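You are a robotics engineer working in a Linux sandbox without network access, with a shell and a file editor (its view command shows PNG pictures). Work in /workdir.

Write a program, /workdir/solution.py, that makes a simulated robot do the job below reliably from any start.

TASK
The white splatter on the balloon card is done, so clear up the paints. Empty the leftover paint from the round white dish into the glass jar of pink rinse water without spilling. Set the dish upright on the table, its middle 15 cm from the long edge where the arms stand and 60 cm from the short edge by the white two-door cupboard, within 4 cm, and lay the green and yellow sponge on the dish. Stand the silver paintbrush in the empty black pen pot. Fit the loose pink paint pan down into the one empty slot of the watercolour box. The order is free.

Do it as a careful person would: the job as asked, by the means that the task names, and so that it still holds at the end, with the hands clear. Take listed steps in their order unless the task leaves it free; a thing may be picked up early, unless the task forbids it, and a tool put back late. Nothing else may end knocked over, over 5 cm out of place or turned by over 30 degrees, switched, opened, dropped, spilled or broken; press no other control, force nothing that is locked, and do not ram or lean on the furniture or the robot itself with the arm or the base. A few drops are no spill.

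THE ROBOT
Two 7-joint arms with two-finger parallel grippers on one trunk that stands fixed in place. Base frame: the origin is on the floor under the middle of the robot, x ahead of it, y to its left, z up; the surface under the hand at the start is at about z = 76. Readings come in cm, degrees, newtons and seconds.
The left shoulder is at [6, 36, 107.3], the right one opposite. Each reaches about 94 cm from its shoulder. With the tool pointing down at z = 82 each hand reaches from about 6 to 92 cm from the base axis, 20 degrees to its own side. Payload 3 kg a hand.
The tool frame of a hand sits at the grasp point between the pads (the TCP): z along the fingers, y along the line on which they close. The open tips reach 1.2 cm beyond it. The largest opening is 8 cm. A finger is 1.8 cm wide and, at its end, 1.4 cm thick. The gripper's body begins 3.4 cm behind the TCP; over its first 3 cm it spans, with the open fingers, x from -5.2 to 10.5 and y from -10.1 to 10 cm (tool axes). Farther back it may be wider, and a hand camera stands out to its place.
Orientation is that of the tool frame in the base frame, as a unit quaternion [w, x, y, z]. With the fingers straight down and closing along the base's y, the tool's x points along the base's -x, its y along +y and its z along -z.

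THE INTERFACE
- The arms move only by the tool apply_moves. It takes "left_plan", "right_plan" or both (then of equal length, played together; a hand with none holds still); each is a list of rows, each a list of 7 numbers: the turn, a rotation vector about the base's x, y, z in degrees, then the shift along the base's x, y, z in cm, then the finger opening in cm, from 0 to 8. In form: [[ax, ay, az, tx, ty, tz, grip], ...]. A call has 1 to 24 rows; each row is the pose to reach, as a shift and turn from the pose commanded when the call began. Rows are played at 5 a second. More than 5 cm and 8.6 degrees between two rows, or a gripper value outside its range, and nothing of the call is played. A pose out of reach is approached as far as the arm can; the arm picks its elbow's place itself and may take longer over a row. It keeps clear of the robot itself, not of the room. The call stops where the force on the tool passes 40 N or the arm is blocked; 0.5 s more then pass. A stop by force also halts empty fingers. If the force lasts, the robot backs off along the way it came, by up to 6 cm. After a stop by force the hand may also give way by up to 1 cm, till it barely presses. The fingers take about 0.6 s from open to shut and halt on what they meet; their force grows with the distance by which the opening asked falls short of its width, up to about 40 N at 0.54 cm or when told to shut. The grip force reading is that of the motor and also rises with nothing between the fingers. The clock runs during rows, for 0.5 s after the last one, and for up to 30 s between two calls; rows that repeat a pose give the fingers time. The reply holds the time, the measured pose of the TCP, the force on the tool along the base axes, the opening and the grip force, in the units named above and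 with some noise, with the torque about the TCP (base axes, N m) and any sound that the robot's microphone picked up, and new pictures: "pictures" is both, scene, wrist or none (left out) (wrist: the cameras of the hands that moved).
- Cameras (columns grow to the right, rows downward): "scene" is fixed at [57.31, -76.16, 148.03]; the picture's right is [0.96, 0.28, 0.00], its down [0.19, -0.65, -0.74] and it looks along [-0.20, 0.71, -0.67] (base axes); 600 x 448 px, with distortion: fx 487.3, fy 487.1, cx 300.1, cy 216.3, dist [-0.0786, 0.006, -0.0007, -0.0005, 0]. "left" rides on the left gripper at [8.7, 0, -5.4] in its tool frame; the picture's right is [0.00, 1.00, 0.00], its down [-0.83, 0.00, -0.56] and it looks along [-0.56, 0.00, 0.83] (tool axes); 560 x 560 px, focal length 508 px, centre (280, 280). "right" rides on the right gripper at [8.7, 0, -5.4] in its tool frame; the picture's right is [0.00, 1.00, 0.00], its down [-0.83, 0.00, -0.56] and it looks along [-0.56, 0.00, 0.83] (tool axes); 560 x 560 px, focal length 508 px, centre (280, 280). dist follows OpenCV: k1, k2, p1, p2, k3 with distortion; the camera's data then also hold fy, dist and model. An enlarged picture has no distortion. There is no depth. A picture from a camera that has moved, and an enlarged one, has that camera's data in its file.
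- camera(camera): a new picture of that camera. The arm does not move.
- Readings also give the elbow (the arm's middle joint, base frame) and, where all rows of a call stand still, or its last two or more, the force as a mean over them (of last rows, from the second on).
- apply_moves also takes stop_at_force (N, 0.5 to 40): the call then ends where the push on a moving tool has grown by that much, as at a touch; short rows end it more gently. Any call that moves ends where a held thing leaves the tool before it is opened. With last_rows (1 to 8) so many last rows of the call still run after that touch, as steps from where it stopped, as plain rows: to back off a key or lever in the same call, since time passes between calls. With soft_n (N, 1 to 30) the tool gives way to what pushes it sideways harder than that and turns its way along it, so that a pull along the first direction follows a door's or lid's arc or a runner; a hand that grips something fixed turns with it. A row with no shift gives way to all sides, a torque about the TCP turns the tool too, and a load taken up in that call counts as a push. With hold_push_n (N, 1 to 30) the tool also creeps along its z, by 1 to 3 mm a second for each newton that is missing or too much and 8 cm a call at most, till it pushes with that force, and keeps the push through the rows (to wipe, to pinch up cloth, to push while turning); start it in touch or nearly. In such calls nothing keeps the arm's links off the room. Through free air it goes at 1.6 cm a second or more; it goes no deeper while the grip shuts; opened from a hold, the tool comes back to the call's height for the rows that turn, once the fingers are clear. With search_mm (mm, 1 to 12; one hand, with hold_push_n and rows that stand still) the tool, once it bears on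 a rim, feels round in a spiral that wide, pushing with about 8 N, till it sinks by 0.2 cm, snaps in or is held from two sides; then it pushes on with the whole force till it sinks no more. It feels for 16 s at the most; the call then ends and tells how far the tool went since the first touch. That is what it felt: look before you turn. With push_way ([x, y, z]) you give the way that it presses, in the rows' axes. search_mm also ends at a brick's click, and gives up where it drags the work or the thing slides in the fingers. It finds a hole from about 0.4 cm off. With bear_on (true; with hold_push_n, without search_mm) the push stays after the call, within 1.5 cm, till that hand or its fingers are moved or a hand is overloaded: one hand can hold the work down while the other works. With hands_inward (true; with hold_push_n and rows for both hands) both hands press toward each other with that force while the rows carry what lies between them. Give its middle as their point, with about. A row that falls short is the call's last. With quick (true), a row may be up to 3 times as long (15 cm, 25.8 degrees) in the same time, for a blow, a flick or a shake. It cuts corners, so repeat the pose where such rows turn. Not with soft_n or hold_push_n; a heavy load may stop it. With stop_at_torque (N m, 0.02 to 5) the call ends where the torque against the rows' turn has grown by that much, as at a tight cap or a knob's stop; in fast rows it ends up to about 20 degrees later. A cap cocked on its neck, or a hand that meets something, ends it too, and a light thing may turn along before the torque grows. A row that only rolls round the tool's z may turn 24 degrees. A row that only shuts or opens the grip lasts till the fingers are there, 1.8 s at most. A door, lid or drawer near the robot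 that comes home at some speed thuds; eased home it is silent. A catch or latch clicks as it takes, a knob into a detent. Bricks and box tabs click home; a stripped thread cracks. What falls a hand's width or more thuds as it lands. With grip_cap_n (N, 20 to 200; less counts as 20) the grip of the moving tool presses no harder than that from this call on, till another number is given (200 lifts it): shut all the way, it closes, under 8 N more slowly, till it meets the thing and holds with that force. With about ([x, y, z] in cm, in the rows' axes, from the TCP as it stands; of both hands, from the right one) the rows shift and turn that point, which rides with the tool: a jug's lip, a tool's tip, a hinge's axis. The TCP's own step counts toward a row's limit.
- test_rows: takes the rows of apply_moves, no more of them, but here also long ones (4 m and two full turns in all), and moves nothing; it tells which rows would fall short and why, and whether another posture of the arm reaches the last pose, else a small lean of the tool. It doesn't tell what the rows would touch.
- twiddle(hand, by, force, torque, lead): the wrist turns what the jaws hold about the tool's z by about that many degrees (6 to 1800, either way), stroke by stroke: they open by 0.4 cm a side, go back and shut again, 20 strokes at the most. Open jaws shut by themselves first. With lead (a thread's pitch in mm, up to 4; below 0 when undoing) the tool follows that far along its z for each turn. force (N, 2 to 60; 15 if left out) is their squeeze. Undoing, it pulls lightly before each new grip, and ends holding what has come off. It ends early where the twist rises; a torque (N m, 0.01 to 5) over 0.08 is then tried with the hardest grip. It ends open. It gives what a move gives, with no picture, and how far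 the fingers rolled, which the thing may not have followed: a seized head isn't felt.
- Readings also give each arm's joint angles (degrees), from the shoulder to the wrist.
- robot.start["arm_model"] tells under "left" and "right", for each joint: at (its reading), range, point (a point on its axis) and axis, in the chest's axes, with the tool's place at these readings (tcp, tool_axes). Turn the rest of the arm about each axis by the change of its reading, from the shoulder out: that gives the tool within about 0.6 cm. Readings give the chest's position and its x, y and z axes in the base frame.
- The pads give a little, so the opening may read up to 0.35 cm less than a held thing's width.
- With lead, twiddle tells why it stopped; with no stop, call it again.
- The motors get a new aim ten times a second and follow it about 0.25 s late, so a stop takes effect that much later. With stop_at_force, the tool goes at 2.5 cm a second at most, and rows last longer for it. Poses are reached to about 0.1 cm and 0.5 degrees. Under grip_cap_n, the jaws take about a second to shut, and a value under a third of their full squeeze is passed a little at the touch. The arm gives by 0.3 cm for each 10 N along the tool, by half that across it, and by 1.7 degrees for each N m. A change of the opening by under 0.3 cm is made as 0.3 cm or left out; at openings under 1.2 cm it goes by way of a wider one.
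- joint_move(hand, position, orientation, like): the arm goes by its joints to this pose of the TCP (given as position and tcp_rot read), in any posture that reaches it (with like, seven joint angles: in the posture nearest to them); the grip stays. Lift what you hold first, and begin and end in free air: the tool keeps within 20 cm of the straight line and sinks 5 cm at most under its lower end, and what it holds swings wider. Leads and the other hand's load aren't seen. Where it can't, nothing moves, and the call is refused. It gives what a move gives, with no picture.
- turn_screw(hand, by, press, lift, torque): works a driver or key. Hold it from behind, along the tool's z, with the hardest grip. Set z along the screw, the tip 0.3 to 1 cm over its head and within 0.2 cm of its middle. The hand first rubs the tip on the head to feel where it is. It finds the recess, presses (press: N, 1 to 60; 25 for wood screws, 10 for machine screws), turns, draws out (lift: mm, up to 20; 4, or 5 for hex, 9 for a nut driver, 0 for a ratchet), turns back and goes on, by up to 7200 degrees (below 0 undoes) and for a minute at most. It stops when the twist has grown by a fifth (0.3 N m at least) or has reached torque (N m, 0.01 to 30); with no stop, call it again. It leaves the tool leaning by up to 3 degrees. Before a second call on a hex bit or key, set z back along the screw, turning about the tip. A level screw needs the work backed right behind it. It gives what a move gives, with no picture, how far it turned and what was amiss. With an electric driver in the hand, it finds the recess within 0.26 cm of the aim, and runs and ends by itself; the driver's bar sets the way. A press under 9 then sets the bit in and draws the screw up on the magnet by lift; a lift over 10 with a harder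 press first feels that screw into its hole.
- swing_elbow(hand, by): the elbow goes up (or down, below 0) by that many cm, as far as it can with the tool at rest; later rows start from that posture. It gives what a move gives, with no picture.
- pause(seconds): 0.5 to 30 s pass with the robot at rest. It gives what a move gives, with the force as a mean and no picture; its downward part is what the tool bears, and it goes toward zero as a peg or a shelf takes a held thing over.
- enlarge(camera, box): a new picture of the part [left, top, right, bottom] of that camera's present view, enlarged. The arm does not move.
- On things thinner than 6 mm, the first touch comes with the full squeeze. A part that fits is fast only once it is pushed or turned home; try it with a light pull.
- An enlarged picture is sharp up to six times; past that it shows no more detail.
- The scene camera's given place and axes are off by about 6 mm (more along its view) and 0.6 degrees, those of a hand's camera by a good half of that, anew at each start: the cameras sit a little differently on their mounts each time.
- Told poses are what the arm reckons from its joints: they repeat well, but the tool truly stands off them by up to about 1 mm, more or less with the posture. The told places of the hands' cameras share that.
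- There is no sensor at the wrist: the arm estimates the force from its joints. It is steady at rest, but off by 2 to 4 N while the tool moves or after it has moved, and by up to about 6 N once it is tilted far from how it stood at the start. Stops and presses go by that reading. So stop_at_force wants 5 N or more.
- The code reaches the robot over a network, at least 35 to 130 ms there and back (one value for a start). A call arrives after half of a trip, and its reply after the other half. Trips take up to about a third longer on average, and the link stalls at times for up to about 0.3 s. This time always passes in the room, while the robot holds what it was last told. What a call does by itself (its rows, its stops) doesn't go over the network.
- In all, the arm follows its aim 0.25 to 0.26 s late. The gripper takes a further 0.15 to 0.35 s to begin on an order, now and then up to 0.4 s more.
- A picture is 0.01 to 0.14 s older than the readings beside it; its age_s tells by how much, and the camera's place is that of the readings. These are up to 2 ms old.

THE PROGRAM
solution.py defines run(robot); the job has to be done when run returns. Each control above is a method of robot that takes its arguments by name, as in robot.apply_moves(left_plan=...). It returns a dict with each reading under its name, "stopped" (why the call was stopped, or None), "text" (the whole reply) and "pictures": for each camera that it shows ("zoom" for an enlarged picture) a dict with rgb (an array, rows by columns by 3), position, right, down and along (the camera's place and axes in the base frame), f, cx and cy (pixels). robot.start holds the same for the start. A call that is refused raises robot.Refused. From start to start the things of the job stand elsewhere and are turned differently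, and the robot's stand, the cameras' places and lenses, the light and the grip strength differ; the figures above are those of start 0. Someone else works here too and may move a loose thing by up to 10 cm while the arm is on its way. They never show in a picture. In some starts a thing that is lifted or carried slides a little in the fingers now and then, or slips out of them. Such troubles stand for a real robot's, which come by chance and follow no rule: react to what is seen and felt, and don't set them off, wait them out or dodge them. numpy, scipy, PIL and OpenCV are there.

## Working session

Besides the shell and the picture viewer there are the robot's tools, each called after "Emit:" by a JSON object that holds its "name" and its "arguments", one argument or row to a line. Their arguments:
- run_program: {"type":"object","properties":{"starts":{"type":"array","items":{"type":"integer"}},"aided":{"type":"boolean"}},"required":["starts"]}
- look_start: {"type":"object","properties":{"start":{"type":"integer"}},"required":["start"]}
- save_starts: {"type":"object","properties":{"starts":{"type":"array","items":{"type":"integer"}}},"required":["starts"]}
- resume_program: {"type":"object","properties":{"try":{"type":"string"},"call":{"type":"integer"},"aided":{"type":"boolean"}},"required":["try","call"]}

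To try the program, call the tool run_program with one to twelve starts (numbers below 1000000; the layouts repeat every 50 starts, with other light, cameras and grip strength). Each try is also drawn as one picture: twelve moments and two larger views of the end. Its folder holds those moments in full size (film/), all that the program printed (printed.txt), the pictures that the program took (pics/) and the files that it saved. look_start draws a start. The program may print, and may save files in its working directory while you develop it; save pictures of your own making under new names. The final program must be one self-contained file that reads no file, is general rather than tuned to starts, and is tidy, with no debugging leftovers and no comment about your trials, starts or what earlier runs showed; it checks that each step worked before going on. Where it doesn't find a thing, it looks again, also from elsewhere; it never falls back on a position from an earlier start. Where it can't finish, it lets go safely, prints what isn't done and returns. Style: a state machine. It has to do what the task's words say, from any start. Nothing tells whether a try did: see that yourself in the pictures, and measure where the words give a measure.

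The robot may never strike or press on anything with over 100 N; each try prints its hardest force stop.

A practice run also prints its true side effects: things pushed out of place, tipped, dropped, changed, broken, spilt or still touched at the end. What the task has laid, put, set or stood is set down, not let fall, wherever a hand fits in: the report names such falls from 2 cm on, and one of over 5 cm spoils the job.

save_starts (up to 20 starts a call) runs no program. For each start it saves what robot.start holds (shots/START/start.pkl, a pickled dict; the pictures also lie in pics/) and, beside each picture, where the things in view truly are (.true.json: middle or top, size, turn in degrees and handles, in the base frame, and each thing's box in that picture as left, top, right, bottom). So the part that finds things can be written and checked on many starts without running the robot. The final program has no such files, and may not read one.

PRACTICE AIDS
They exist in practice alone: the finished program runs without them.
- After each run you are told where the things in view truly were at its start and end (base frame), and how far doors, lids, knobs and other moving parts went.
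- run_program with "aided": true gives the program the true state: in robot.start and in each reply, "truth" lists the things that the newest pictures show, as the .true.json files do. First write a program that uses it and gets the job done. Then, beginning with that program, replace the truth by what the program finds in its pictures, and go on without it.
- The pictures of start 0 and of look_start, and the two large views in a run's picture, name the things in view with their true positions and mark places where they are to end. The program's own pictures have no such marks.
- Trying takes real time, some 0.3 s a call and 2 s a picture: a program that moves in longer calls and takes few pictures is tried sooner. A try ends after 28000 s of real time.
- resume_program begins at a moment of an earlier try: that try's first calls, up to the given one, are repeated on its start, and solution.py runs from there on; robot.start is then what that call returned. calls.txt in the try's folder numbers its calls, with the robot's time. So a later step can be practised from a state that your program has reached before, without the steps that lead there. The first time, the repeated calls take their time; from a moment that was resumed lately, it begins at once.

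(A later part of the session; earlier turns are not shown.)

```bash
cd /workdir; cat src/p3_motion.py
```

```text
# ======================================================================== motion

Route = namedtuple("Route", "cost poses note")
Plan = namedtuple("Plan", "cost arm joints route")
# An upright obstacle: a rectangle of half sides `half` round `pose`, grown by `radius`.
Prism = namedtuple("Prism", "pose half radius bottom top")

CAMERA_PLACE, CAMERA_PITCH = (8.7, 0.0, -5.4), 34.2
# The hand and wrist as spheres (x, y, z, radius) in the tool frame.
HAND_SPHERES = np.array(
    [(x, y, -4.4, 1.0) for x in (-1, 1) for y in np.linspace(-9.3, 9.3, 7)]
    + [(0, y, -8, 2.4) for y in (-8, -4, 4, 8)]
    + [(-5.2, -1.4, -3.4, 0), (-5.2, 1.4, -3.4, 0), (-4.2, 0, -6.3, 1.4)]
    + [(9.2, 0, -5.4, 2.2), (6, 0, -7.3, 1.2), (0, -7, -12, 3.2), (0, 7, -12, 3.2)]
    + [(0, 0, -12.5, 4.8), (0, 0, -18, 5.2), (0, 0, -24, 5.2)])
PARKED = {"left": (-60, -15, 0, 135, 0, 60, 0), "right": (-60, -15, 0, 135, 0, 60, 0)}


def leaning(lean, roll=0.0):
    """The tool pointing down, with its camera on the -x side; the fingers lean towards +x."""
    return turn(X, roll) @ turn(Y, 180 - lean)


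def backed(pose, by):
    return pose @ shift(z=-by)


def swing(start, end, yaw_turn):
    """Three poses that lead from start to end while turning by yaw_turn about the vertical."""
    unturned = turn(Z, -yaw_turn) @ end
    unturned[:3, 3] = place_of(end)
    poses = []
    for share in (1 / 3, 2 / 3, 1):
        pose = between(start, unturned, share)
        pose[:3, :3] = turn(Z, yaw_turn * share)[:3, :3] @ pose[:3, :3]
        poses.append(pose)
    return poses


def distance_to_prisms(points, prisms):
    nearest = np.full(points.shape[:-1], np.inf)
    for prism in prisms:
        local = np.abs((points[..., :2] - prism.pose[:2, 3]) @ prism.pose[:2, :2]) - prism.half
        level = np.hypot(np.maximum(local[..., 0], 0), np.maximum(local[..., 1], 0)) - prism.radius
        upright = np.maximum(points[..., 2] - prism.top, prism.bottom - points[..., 2])
        outside = np.hypot(np.maximum(level, 0), np.maximum(upright, 0))
        nearest = np.minimum(nearest, outside + np.minimum(np.maximum(level, upright), 0))
    return nearest


def distance_to_link(points, start, end):
    along = (end - start)[:, None]
    offset = points - start[:, None]
    share = np.clip((offset * along).sum(-1) / (along * along).sum(-1), 0, 1)
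    return np.linalg.norm(offset - share[..., None] * along, axis=-1)


def hand_clearance(tools, prisms, opening):
    """Least room that the hand leaves, for each of a stack of tool poses."""
    fingers = [(x, side * (opening / 2 + 0.7), 0.6, -0.2) for x in (-0.4, 0.4) for side in (-1, 1)]
    spheres = np.vstack([HAND_SPHERES, fingers])
    points = spheres[:, :3] @ tools[:, :3, :3].transpose(0, 2, 1) + tools[:, None, :3, 3]
    room = distance_to_prisms(points, prisms) - spheres[:, 3]
    over_table = points[:, :len(HAND_SPHERES), 2] - TABLE_Z - HAND_SPHERES[:, 3] + 0.7
    return np.minimum(room.min(1), over_table.min(1))


class Kinematics:
    """One arm's joints (radians), worked on for many postures at once."""

    def __init__(self, model, chest):
        self.zero = np.radians(model["at"])
        self.low, self.high = np.radians(model["range"]).T
        self.points = np.array(model["point"]) + chest
        self.axes = np.array(model["axis"]) / np.linalg.norm(model["axis"], axis=1)[:, None]
        self.cross = np.array([np.cross(np.eye(3), axis) for axis in self.axes])
        self.tool = shift(*(np.array(model["tcp"]) + chest))
        self.tool[:3, :3] = Rotation.from_matrix(np.array(model["tool_axes"]).T).as_matrix()

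    def forward(self, joints):
        """Tool poses, and a point and the direction of each joint's axis."""
        rotation, offset = np.tile(np.eye(3), (len(joints), 1, 1)), np.zeros((len(joints), 3))
        points, axes = [], []
        for point, axis, cross, angle in zip(self.points, self.axes, self.cross, (joints - self.zero).T):
            points.append(rotation @ point + offset)
            axes.append(rotation @ axis)
            angle = angle[:, None, None]
            rotation = rotation @ (np.eye(3) + np.sin(angle) * cross + (1 - np.cos(angle)) * (cross @ cross))
            offset = points[-1] - rotation @ point
        moved = np.tile(np.eye(4), (len(joints), 1, 1))
        moved[:, :3, :3], moved[:, :3, 3] = rotation, offset
        return moved @ self.tool, np.stack(points, 1), np.stack(axes, 1)

    def solve(self, joints, goals, rounds):
        """Least-motion steps towards the goals; gives the postures and which of them got there."""
        lever = 30.0
        for _ in range(rounds):
            tools, points, axes = self.forward(joints)
            twist = Rotation.from_matrix(goals[:, :3, :3] @ tools[:, :3, :3].transpose(0, 2, 1)).as_rotvec()
            error = np.hstack([(goals[:, :3, 3] - tools[:, :3, 3]) / lever, twist])
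            size = np.linalg.norm(error, axis=1)
            error *= np.minimum(1, 0.5 / (size + 1e-9))[:, None]
            rates = np.concatenate([np.cross(axes, tools[:, None, :3, 3] - points) / lever, axes], 2)
            weights = np.linalg.solve(rates.transpose(0, 2, 1) @ rates + 1e-3 * np.eye(6), error[..., None])
            joints = np.clip(joints + (rates @ weights)[..., 0], self.low + 0.04, self.high - 0.04)
        return joints, size * lever < 0.3

    def margin(self, joints):
        """Degrees to the nearest joint limit, or to the stretched elbow."""
        to_limit = np.degrees(np.minimum(joints - self.low, self.high - joints)).min(1)
        return np.minimum(to_limit, np.degrees(joints[:, 3]) - 32)

    def links(self, joints):
        """The column, upper arm and forearm as (start, end, radius)."""
        points = self.forward(joints)[1]
        shoulder, elbow, wrist = points[:, 0], points[:, 3], points[:, 5]
        return [(shoulder - 30 * Z, shoulder, 7.5), (shoulder, elbow, 7.0), (elbow, wrist, 5.0)]

    def clearance(self, joints, prisms, opening, other_links):
        """Least room between this arm and the room, itself and the other arm."""
        tools, points, axes = self.forward(joints)
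        elbow, wrist = points[:, 3], points[:, 5]
        forearm = np.stack([wrist + 8 * axes[:, 5]] + [wrist + k * (elbow - wrist) for k in (0, .25, .5, .75, 1)], 1)
        hand = HAND_SPHERES[:, :3] @ tools[:, :3, :3].transpose(0, 2, 1) + tools[:, None, :3, 3]
        column, upper_arm, own_forearm = self.links(joints)
        rooms = [hand_clearance(tools, prisms, opening),
                 np.minimum(distance_to_prisms(forearm, prisms), forearm[..., 2] - TABLE_Z).min(1) - 7]
        for start, end, radius in [column, upper_arm, *other_links]:
            rooms.append((distance_to_link(hand, start, end) - HAND_SPHERES[:, 3]).min(1) - radius)
        for start, end, radius in [column, *other_links]:
            rooms.append(distance_to_link(forearm, start, end).min(1) - radius - 6.5)
        start, end, radius = own_forearm
        rooms.append((distance_to_link(hand[:, :-3], start, end) - HAND_SPHERES[:-3, 3]).min(1) - radius + 2)
        return np.min(rooms, 0)

    def seeds(self, goals, random):
        """Varied elbow-up postures that face the goals."""
        count = len(goals)
        reach = goals[:, :2, 3] - self.points[0, :2]
        heading = np.arctan2(reach[:, 1], reach[:, 0]) * self.axes[0, 2]
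        sideways = random.uniform(-0.9, 0.9, count)
        return np.stack([heading + sideways, random.uniform(-0.4, 0.8, count), -sideways,
                         random.uniform(1.3, 2.6, count), random.normal(0, 1.0, count),
                         random.uniform(0.3, 1.8, count), random.uniform(-3.3, 1.7, count)], 1)


class Link:
    """The robot, with its latest readings."""

    def __init__(self, robot):
        self.robot, self.reply = robot, robot.start

    def call(self, control, **arguments):
        try:
            reply = getattr(self.robot, control)(**arguments)
        except self.robot.Refused as refusal:
            raise Setback(f"{control} was refused: {refusal}") from None
        if "left_position" in reply:
            self.reply = reply
        return reply


class Arm:
    def __init__(self, link, name):
        self.link, self.name = link, name
        self.kinematics = Kinematics(link.reply["arm_model"][name], np.array(link.reply["chest position"]))
        self.opening = 8.0
        self.parked = np.radians(PARKED[name])

    def reading(self, what):
        return np.array(self.link.reply[f"{self.name}_{what}"], float)

    @property
    def pose(self):
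        pose = shift(*self.reading("position"))
        pose[:3, :3] = Rotation.from_quat(np.roll(self.reading("tcp_rot"), -1)).as_matrix()
        return pose

    @property
    def joints(self):
        return np.radians(self.reading("joint angles"))

    @property
    def gap(self):
        return float(self.reading("finger_gap"))

    def rows(self, poses):
        here = self.pose
        return [[*map(float, Rotation.from_matrix(pose[:3, :3] @ here[:3, :3].T).as_rotvec(degrees=True)),
                 *map(float, place_of(pose) - place_of(here)), self.opening] for pose in poses]

    def play(self, poses, **options):
        return self.link.call("apply_moves", **{f"{self.name}_plan": self.rows(poses)}, pictures="none", **options)

    def follow(self, poses, step=3.5, swivel=7.5, ease=False, **options):
        """Go through the poses in rows of at most step and swivel; gives why it was stopped, or None."""
        path = [self.pose, *poses]
        lengths = [max(far / step, angle / swivel, 1e-3) for far, angle in map(difference, path, path[1:])]
        marks = np.concatenate([[0], np.cumsum(lengths)])
        calls = int(np.ceil(marks[-1] / (15 if ease else 23)))
        count = int(np.ceil(marks[-1] / calls * (1.5 if ease else 1)))
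        shares = np.arange(1, count + 1) / count
        if ease:
            shares = shares * shares * (3 - 2 * shares)
        for call in range(calls):
            stations = np.interp((call + shares) / calls * marks[-1], marks, np.arange(len(path)))
            legs = np.minimum(stations.astype(int), len(poses) - 1)
            rows = [between(path[leg], path[leg + 1], station - leg) for leg, station in zip(legs, stations)]
            stopped = self.play(rows + rows[-1:], **options)["stopped"]
            if stopped:
                return stopped
            far, angle = difference(self.pose, rows[-1])
            if far > 1.0 or angle > 4:
                return "the pose is out of reach"
        return None

    def move(self, poses, **options):
        stopped = self.follow(poses, **options)
        if stopped:
            raise Setback(f"the {self.name} arm was stopped: {stopped}")

    def can_follow(self, poses):
        reply = self.link.call("test_rows", **{f"{self.name}_plan": self.rows(poses)})
        return not any("fall short" in key for key in reply)

    def set_fingers(self, opening, **options):
        self.opening = float(opening)
        self.play([self.pose] * 4, **options)

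    def go_to_joints(self, goal):
        """Follow a straight line in joint space, in legs short enough to keep to it."""
        start = self.joints
        legs = int(np.abs((goal - start) * (1, 1, 1, 1, .7, .7, .4)).max() / np.radians(45)) + 1
        for joints in np.linspace(start, goal, legs + 1)[1:]:
            tool = self.kinematics.forward(joints[None])[0][0]
            stopped = self.link.call(
                "joint_move", hand=self.name, position=place_of(tool).tolist(), like=np.degrees(joints).tolist(),
                orientation=np.roll(Rotation.from_matrix(tool[:3, :3]).as_quat(), 1).tolist())["stopped"]
            if stopped:
                raise Setback(f"the {self.name} arm was stopped: {stopped}")


class Planner:
    """Picks, among candidate tool routes, those that an arm can follow with the most room."""

    def __init__(self, arms):
        self.arms = arms
        self.random = np.random.default_rng(0)

    def other(self, arm):
        return next(other for other in self.arms if other is not arm)

    def other_links(self, arm, joints):
        kinematics = self.other(arm).kinematics
        tool = kinematics.forward(joints[None])[0]
        hand = tool[:, :3, 3] - 7 * tool[:, :3, 2]
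        return kinematics.links(joints[None]) + [(hand, hand - 15 * tool[:, :3, 2], 11.0)]

    def choose(self, routes, prisms, opening, arm=None, from_here=False):
        """Plans, best first. With from_here the routes begin at the arm's present posture."""
        poses = np.array([route.poses for route in routes])
        room = hand_clearance(poses.reshape(-1, 4, 4), prisms, opening).reshape(len(poses), -1)
        room = room[:, int(from_here):].min(1)
        costs = np.array([route.cost for route in routes])
        order = np.argsort(costs + self.crowding(room) + self.random.uniform(0, 3, len(room)))
        order = order[room[order] > 0.3]
        plans = []
        for first in range(0, min(len(order), 1200), 200):
            batch = order[first:first + 200]
            for candidate in [arm] if arm else self.arms:
                tried = batch if from_here else np.repeat(batch, max(5, 200 // len(batch)))
                for index, joints, cost in zip(*self.rehearse(candidate, poses[tried], prisms, opening, from_here)):
                    plans.append(Plan(cost + costs[tried[index]], candidate, joints, routes[tried[index]]))
            if plans and min(plan.cost for plan in plans) < 4 + first / 100:
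                break
        best = {}
        for plan in sorted(plans, key=lambda plan: plan.cost):
            best.setdefault((plan.arm.name, id(plan.route)), plan)
        return list(best.values())

    @staticmethod
    def crowding(room):
        return 6 * np.maximum(0, 1 - room / 2.5) ** 2 + 1.5 * np.maximum(0, 1 - room / 6)

    def rehearse(self, arm, poses, prisms, opening, from_here):
        """Track each route as the arm would; gives the indices, first postures and costs of those that work."""
        kinematics = arm.kinematics
        other_links = self.other_links(arm, self.other(arm).parked)
        if from_here:
            first, alive = np.tile(arm.joints, (len(poses), 1)), np.arange(len(poses))
            room, margin = np.full(len(poses), np.inf), np.full(len(poses), np.inf)
        else:
            first, reached = kinematics.solve(kinematics.seeds(poses[:, 0], self.random), poses[:, 0], 35)
            room, margin = kinematics.clearance(first, prisms, opening, other_links), kinematics.margin(first)
            alive = np.flatnonzero(reached & (margin > 4) & (room > 1))
        joints, motion = first.copy(), np.zeros(len(poses))
        for leg in range(poses.shape[1] - 1):
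            if not len(alive):
                break
            start, end = poses[:, leg], poses[:, leg + 1]
            twist = Rotation.from_matrix(end[:, :3, :3] @ start[:, :3, :3].transpose(0, 2, 1)).as_rotvec()
            way = end[:, :3, 3] - start[:, :3, 3]
            steps = int(max(np.linalg.norm(way[alive], axis=1).max() / 6,
                            np.linalg.norm(twist[alive], axis=1).max() / 0.25)) + 1
            for share in np.arange(1, steps + 1) / steps:
                goals = start[alive]
                goals[:, :3, :3] = Rotation.from_rotvec(twist[alive] * share).as_matrix() @ goals[:, :3, :3]
                goals[:, :3, 3] += way[alive] * share
                moved, reached = kinematics.solve(joints[alive], goals, 4)
                motion[alive] += np.abs(moved - joints[alive]).max(1)
                joints[alive] = moved
                margin[alive] = np.minimum(margin[alive], kinematics.margin(moved))
                room[alive] = np.minimum(room[alive], kinematics.clearance(moved, prisms, opening, other_links))
                alive = alive[reached & (margin[alive] > 2.5) & (room[alive] > 0.3)]
                if not len(alive):
                    break
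        costs = (self.crowding(room) + 5 * np.maximum(0, 1 - margin / 22) ** 2 + 0.15 * motion
                 + 0.25 * np.abs(first - arm.joints).max(1) + 0.3 * np.abs(first[:, 2]))
        return alive, first[alive], costs[alive]

    def travel(self, arm, goal, prisms):
        """Bring an empty hand to a posture, high above the table, by way of tucked postures if need be."""
        kinematics, start = arm.kinematics, arm.joints
        if np.abs(goal - start).max() < 0.02:
            return
        other_links = self.other_links(arm, self.other(arm).joints)

        def tucked(joints, shoulder):
            return np.array([np.clip(joints[0] + joints[2], -1.6, 1.6), shoulder, 0, 2.1, 0, 1.0 - shoulder, joints[6]])

        def lifted(joints):
            return joints - (0, 0.35, 0, 0, 0, 0, 0)

        def room(postures):
            over_things = hand_clearance(kinematics.forward(postures)[0] - (shift(z=11) - np.eye(4)), [], 8.0)
            return np.minimum(kinematics.clearance(postures, prisms, 8.0, other_links), over_things)

        detours = [[], [lifted((start + goal) / 2)], [lifted(start), lifted(goal)]]
        for shoulder in (-0.1, -0.6):
            detours += [[tucked((start + goal) / 2, shoulder)], [tucked(start, shoulder), tucked(goal, shoulder)],
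                        [lifted(start), tucked(start, shoulder), tucked(goal, shoulder), lifted(goal)]]
        needed = min(3.0, room(np.array([start, goal])).min() - 0.5)
        for detour in detours:
            stops = [start, *detour, goal]
            postures = np.vstack([np.linspace(a, b, 25) for a, b in zip(stops, stops[1:])])
            if room(postures).min() >= needed:
                for stop in stops[1:]:
                    arm.go_to_joints(stop)
                return
        raise Setback(f"no free way for the {arm.name} arm")
```

```bash
cd /workdir; cat dev/base.py; cat dev/e5.py; cat dev/e6.py
```

```text
import numpy as np, cv2, time, pickle
from scipy.spatial.transform import Rotation as Rot
HANDS=('left','right')
def R_of(q): return Rot.from_quat([q[1],q[2],q[3],q[0]]).as_matrix()
def q_of(R):
    x,y,z,w=Rot.from_matrix(R).as_quat(); return [float(w),float(x),float(y),float(z)]
def rot(axis,deg):
    a=np.asarray(axis,float); return Rot.from_rotvec(a/np.linalg.norm(a)*np.radians(deg)).as_matrix()
X,Y,Z=np.eye(3)
def down(yaw,lean=0,roll=0):
    return rot(Z,yaw)@rot(X,roll)@rot(Y,-lean)@np.diag([-1.,1,-1])
class Kin:
    def __init__(s,m,chest):
        s.q0=np.radians(m['at']); s.lim=np.radians(m['range'])
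        s.pt=np.array(m['point'])+chest; a=np.array(m['axis']); s.ax=a/np.linalg.norm(a,axis=1)[:,None]
        s.p0=np.array(m['tcp'])+chest; s.R0=Rot.from_matrix(np.array(m['tool_axes']).T).as_matrix()
        s.K=np.array([np.cross(np.eye(3),a) for a in s.ax]); s.K2=s.K@s.K
    def fk(s,q):
        n=len(q); R=np.tile(np.eye(3),(n,1,1)); t=np.zeros((n,3)); P=[];A=[]
        for i in range(7):
            P.append(R@s.pt[i]+t); A.append(R@s.ax[i])
            d=(q[:,i]-s.q0[i])[:,None,None]
            R=R@(np.eye(3)+np.sin(d)*s.K[i]+(1-np.cos(d))*s.K2[i]); t=P[-1]-R@s.pt[i]
        return R@s.p0+t,R@s.R0,np.stack(P,1),np.stack(A,1)
    def ik(s,q,p,R,it=60):
        q=q.copy()
        for _ in range(it):
            pp,RR,P,A=s.fk(q)
            e=np.c_[(p-pp)/30,Rot.from_matrix(R@RR.transpose(0,2,1)).as_rotvec()]
            J=np.concatenate([np.cross(A,pp[:,None]-P)/30,A],2)
            e*=np.minimum(1,.4/(np.linalg.norm(e,axis=1)+1e-9))[:,None]
            q+=(J@np.linalg.solve(J.transpose(0,2,1)@J+1e-3*np.eye(6),e[...,None]))[...,0]
            q=np.clip(q,s.lim[:,0]+.05,s.lim[:,1]-.05)
        return q,np.linalg.norm(e,axis=1)*30
class Rig:
    def __init__(s,robot):
        s.r=robot; s.o=st=robot.start
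        s.P={h:np.array(st[h+'_position']) for h in HANDS}; s.R={h:R_of(st[h+'_tcp_rot']) for h in HANDS}
        s.g={h:st[h+'_finger_gap'] for h in HANDS}
    def T(s,name,key='centre'):
        for t in s.o['truth']:
            if t['name'].startswith(name) and key in t: return t
    def show(s,h,tag=''):
        o=s.o; print(tag,'t',o['clock'],'p',o[h+'_position'],'F',o[h+'_wrist_force'],'gap',o[h+'_finger_gap'],o[h+'_grasp_force'],'q',o[h+'_joint angles'],'stop',o['stopped'])
        for l in o['text'].split('\n'):
            if not l.startswith(('left_','right_','clock','chest','left joints','right joints')): print('    >',l[:300])
    def path(s,h,poses,g=None,pic='none',v=4.5,w=8,hold=1,**kw):
        if g is not None: s.g[h]=g
        seq=[];p0,R0=s.P[h],s.R[h]
        for p,R in poses:
            p=np.array(p,float); rv=Rot.from_matrix(R@R0.T).as_rotvec(degrees=True); d=p-p0
            n=int(max(np.linalg.norm(rv)/w,np.linalg.norm(d)/v))+1
            seq+=[(p0+d*k/n,Rot.from_rotvec(rv*k/n,degrees=True).as_matrix()@R0) for k in range(1,n+1)]
            p0,R0=p,R
        seq+=[seq[-1]]*hold
        while seq:
            c,seq=seq[:24],seq[24:]
            rows=[list(Rot.from_matrix(R@s.R[h].T).as_rotvec(degrees=True))+list(p-s.P[h])+[s.g[h]] for p,R in c]
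            s.o=o=s.r.apply_moves(**{h+'_plan':rows},pictures='none' if seq else pic,**kw)
            s.P[h],s.R[h]=c[-1]
            if o['stopped'] or np.linalg.norm(s.P[h]-o[h+'_position'])>.5 or kw:
                s.sync(h)
                if o['stopped']: break
        s.show(h); return o
    def sync(s,h): s.P[h]=np.array(s.o[h+'_position']); s.R[h]=R_of(s.o[h+'_tcp_rot'])
    def go(s,h,p,R=None,**kw): return s.path(h,[(p,s.R[h] if R is None else R)],**kw)
    def jm(s,h,p,R,like=None):
        kw={} if like is None else {'like':[float(a) for a in like]}
        s.o=s.r.joint_move(hand=h,position=[float(a) for a in p],orientation=q_of(R),**kw); s.sync(h); s.show(h,'jm')
    def look(s,h,target,dist,yaw,lean,roll=0,pic='wrist'):
        r=down(yaw,lean,roll); cam=np.array(target)-r@np.array([-.562,0,.827])*dist
        return s.go(h,cam-r@np.array([8.7,0,-5.4]),r,pic=pic)
    def zoom_at(s,cam,pic,pt,half):
        d=np.array(pt)-pic['position']; z=d@pic['along']; u=pic['cx']+pic['f']*(d@pic['right'])/z; v=pic['cy']+pic['f']*(d@pic['down'])/z; k=pic['f']*half/z
        H,W=pic['rgb'].shape[:2]
        return s.r.enlarge(camera=cam,box=[int(max(0,u-k)),int(max(0,v-k)),int(min(W,u+k)),int(min(H,v+k))])['pictures']['zoom']
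def run(robot):
    g=Rig(robot); h='right'
    d=np.array(g.T('mixing')['centre']); d[2]=76; j=np.array(g.T('rinsing')['centre']); j[2]=86
    g.go('left',[35,55,120],down(30))
    az=lambda a:np.array([np.cos(np.radians(a)),np.sin(np.radians(a)),0])
    er=az(-90); el=az(0)    # grip side, lip side
    G=20; z=-np.cos(np.radians(G))*Z-np.sin(np.radians(G))*er; x=-el; R=np.c_[x,np.cross(z,x),z]
    R=R@rot(Y,-10); print(R)
    p=d+4.12*er+2.55*Z
    g.jm(h,p-z*15,R)
    g.go(h,p-z*4,R,g=2.4,pic='wrist')
    g.go(h,p,R,pic='wrist',stop_at_force=8)
    g.go(h,p,R,g=0,hold=7,grip_cap_n=200,pic='wrist'); print(g.T('mixing'))
    g.go(h,p+4*Z,R,pic='wrist',v=1); print(g.T('mixing'))
    lip=d+4.2*el+2.7*Z
    def pose(L,t):
        D=rot(np.cross(Z,el),t); return L+D@(p-lip),D@R
    g.path(h,[(p+14*Z,R),pose(j-1.2*el+4.5*Z,0)],v=2,pic='both'); print(g.T('mixing'))
    sc=robot.start['pictures']['scene']
    for t in (20,35,45,55,65,75,85,100):
        g.path(h,[pose(j-1.2*el+max(1.5,4.5-t/20)*Z,t)],w=3,pic='wrist'); print(t,g.T('mixing')); g.zoom_at('scene',sc,j+2*Z,10)
    g.o=robot.pause(seconds=3); robot.camera(camera='right')
    g.path(h,[pose(j-1.2*el+2.5*Z,50),pose(j-1.2*el+4.5*Z,0)],w=5,pic='both'); print(g.T('mixing'))
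    goal=np.array([33,5,76.]); q=p-d+goal
    g.path(h,[(q+14*Z,R),(q+1*Z,R)],v=3); print(g.T('mixing'))
    g.go(h,q-.5*Z,R,v=.15,stop_at_force=5); print(g.T('mixing'))
    g.go(h,g.P[h],g=2.4,hold=4); print(g.T('mixing'))
    g.go(h,g.P[h]-8*z,pic='wrist'); print(g.T('mixing'))
    sp=g.T('sponge'); print(sp); c=np.array(sp['corners']); e=c[1]-c[0]; print(np.linalg.norm(c[1]-c[0]),np.linalg.norm(c[2]-c[1]))
    yaw=(np.degrees(np.arctan2(e[1],e[0]))+90+90)%180-90; R=down(yaw); s=np.array(sp['centre'])
    g.go(h,s+12*Z,R,g=8,pic='wrist')
    g.go(h,s+4*Z,R,pic='wrist')
    g.go(h,s+.6*Z,R,pic='wrist',stop_at_force=8)
    for w in (5.6,5.2,4.8): g.go(h,s+.6*Z,R,g=w,hold=4,pic='wrist')
    g.go(h,s+8*Z,R,pic='wrist'); print(g.T('sponge'))
    g.go(h,goal+8*Z,R,pic='wrist'); print(g.T('sponge'))
    g.go(h,goal+4.6*Z,R,pic='wrist',v=.3,stop_at_force=5); print(g.T('sponge'))
    g.go(h,g.P[h],g=8,hold=4); print(g.T('sponge'))
    g.go(h,g.P[h]+10*Z,pic='both'); print(g.T('sponge'))
def run(robot):
    g=Rig(robot); seen={}
    def note(o):
        for t in o['truth']:
            if 'pan' not in t['name']: seen[t['name']+str('top' in t)]=t
    g.go('right',[35,-55,120],down(-30))
    for p,yaw,lean in [([45,10,125],0,20),([45,40,125],0,10),([40,50,125],45,10),([35,45,125],90,0),([45,20,110],0,45),([45,45,110],-20,45)]:
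        note(g.go('left',p,down(yaw,lean),pic='wrist'))
    g.go('left',[35,55,120],down(30))
    for p,yaw,lean in [([45,-10,125],0,20),([45,-45,125],0,10),([40,-50,125],-45,0),([45,-20,110],20,45),([55,-25,110],70,45),([55,-25,110],100,45)]:
        note(g.go('right',p,down(yaw,lean),pic='wrist'))
    for t in seen.values(): print(t)
```

```bash
cd /workdir; cat dev/m.py; cat dev/mont.py; python3 -c "
import json
t=json.load(open('shots/0/pics/000_scene.true.json'))
print(type(t))
for x in (t if isinstance(t,list) else t.items()): print(x)
" | cut -c1-420; ls shots/0 shots/0/pics; ls runs/011_start12/pics | head -40
```

```text
import sys,cv2
sys.path.insert(0,'dev')
from mont import mont
out=sys.argv[1]; cols=int(sys.argv[2]); S=int(sys.argv[3]); ims=[]
for f in sys.argv[4:]:
    im=cv2.imread(f)[...,::-1].copy(); k=S/im.shape[1]
    im=cv2.resize(im,None,fx=k,fy=k,interpolation=cv2.INTER_AREA if k<1 else cv2.INTER_CUBIC)
    cv2.putText(im,f.split('/')[-1][:-4],(3,14),0,0.5,(255,255,0),1); ims.append(im)
mont(ims,cols,out)
import sys,pickle,numpy as np,cv2
def mont(ims,cols,out):
    h=max(i.shape[0] for i in ims); w=max(i.shape[1] for i in ims)
    rows=(len(ims)+cols-1)//cols
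    M=np.zeros((rows*h,cols*w,3),np.uint8)
    for k,i in enumerate(ims):
        M[k//cols*h:k//cols*h+i.shape[0],k%cols*w:k%cols*w+i.shape[1]]=i
    cv2.imwrite(out,M[...,::-1])
if __name__=='__main__':
    cam=sys.argv[1]; ims=[]
    for s in sys.argv[3:]:
        d=pickle.load(open(f'shots/{s}/start.pkl','rb'))
        im=d['pictures'][cam]['rgb'].copy(); cv2.putText(im,s,(5,25),0,0.9,(255,255,0),2); ims.append(im)
    mont(ims,3,sys.argv[2])
<class 'dict'>
('time_s', 0.0)
('things', [{'name': 'rose paint pan', 'centre': [29.1, -35.0, 76.6], 'size': [5.5, 3.3, 1.1], 'yaw': 38.0, 'tilt': 0, 'foot_top_z': [76.0, 77.1], 'box': [191, 329, 227, 358]}, {'name': 'slot of the rose pan in the watercolour box', 'top': [73.6, -10.0, 76.8], 'size': [5.5, 3.3], 'yaw': -60.0}, {'name': 'mixing dish', 'centre': [22.2, -9.5, 77.4], 'size': [8.6, 8.4, 2.7], 'yaw': 9.0, 'tilt': 0, 'foot_top_z': [76.0, 7
shots/0:
pics
start.pkl

shots/0/pics:
000_left.json
000_left.png
000_left.true.json
000_right.json
000_right.png
000_right.true.json
000_scene.json
000_scene.png
000_scene.true.json
000_left.json
000_left.png
000_right.json
000_right.png
000_scene.json
000_scene.png
002_left.json
002_left.png
003_left.json
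003_left.png
005_left.json
005_left.png
006_left.json
006_left.png
007_left.json
007_left.png
009_left.json
009_left.png
011_right.json
011_right.png
013_right.json
013_right.png
014_right.json
014_right.png
015_right.json
015_right.png
017_right.json
017_right.png
018_right.json
018_right.png
```

View /workdir/start0/pics/000_scene.png

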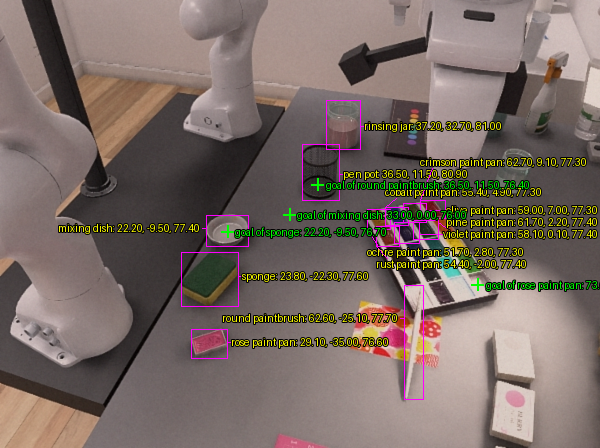

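View /workdir/runs/008_start12/pics/017_right.png

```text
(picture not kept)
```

```bash
cd /workdir; python3 -c "
import json
t=json.load(open('shots/0/pics/000_scene.true.json'))
for x in t['things']:
    if 'paint pan' in x['name'] and 'rose' not in x['name'] and 'leaf' not in x['name']: continue
    print(x)
" | cut -c1-520; python3 dev/m.py view/a.png 4 400 runs/011_start12/pics/0{02,03,05,06,11,13,14,15}_*.png
```

```text
{'name': 'rose paint pan', 'centre': [29.1, -35.0, 76.6], 'size': [5.5, 3.3, 1.1], 'yaw': 38.0, 'tilt': 0, 'foot_top_z': [76.0, 77.1], 'box': [191, 329, 227, 358]}
{'name': 'slot of the rose pan in the watercolour box', 'top': [73.6, -10.0, 76.8], 'size': [5.5, 3.3], 'yaw': -60.0}
{'name': 'mixing dish', 'centre': [22.2, -9.5, 77.4], 'size': [8.6, 8.4, 2.7], 'yaw': 9.0, 'tilt': 0, 'foot_top_z': [76.0, 78.7], 'box': [206, 215, 248, 246]}
{'name': 'rinsing jar', 'centre': [37.2, 32.7, 81.0], 'size': [8.6, 8.6, 10.0], 'yaw': 161.0, 'tilt': 0, 'foot_top_z': [76.0, 86.0], 'box': [326, 100, 360, 149]}
{'name': 'craft table', 'top': [62.0, -25.0, 76.0], 'size': [160.0, 82.0], 'yaw': -90.0}
{'name': 'round paintbrush', 'centre': [62.6, -25.1, 77.7], 'size': [21.3, 1.1, 1.1], 'yaw': 90.0, 'tilt': 10, 'foot_top_z': [75.6, 79.8], 'box': [404, 285, 423, 399]}
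{'name': 'pen pot', 'top': [36.5, 11.5, 76.4], 'size': [5.5, 5.5], 'yaw': -89.0}
{'name': 'sponge', 'centre': [23.8, -22.3, 77.6], 'corners': [[27.8, -18.7, 76.3], [22.0, -17.2, 76.3], [19.8, -25.9, 77.7], [25.6, -27.4, 76.3]], 'top_z': 79.2, 'box': [181, 252, 238, 306]}
{'name': 'pen pot', 'centre': [36.5, 11.5, 80.9], 'size': [8.0, 8.0, 9.8], 'yaw': -89.0, 'tilt': 0, 'foot_top_z': [76.0, 85.8], 'box': [302, 144, 339, 200]}
```

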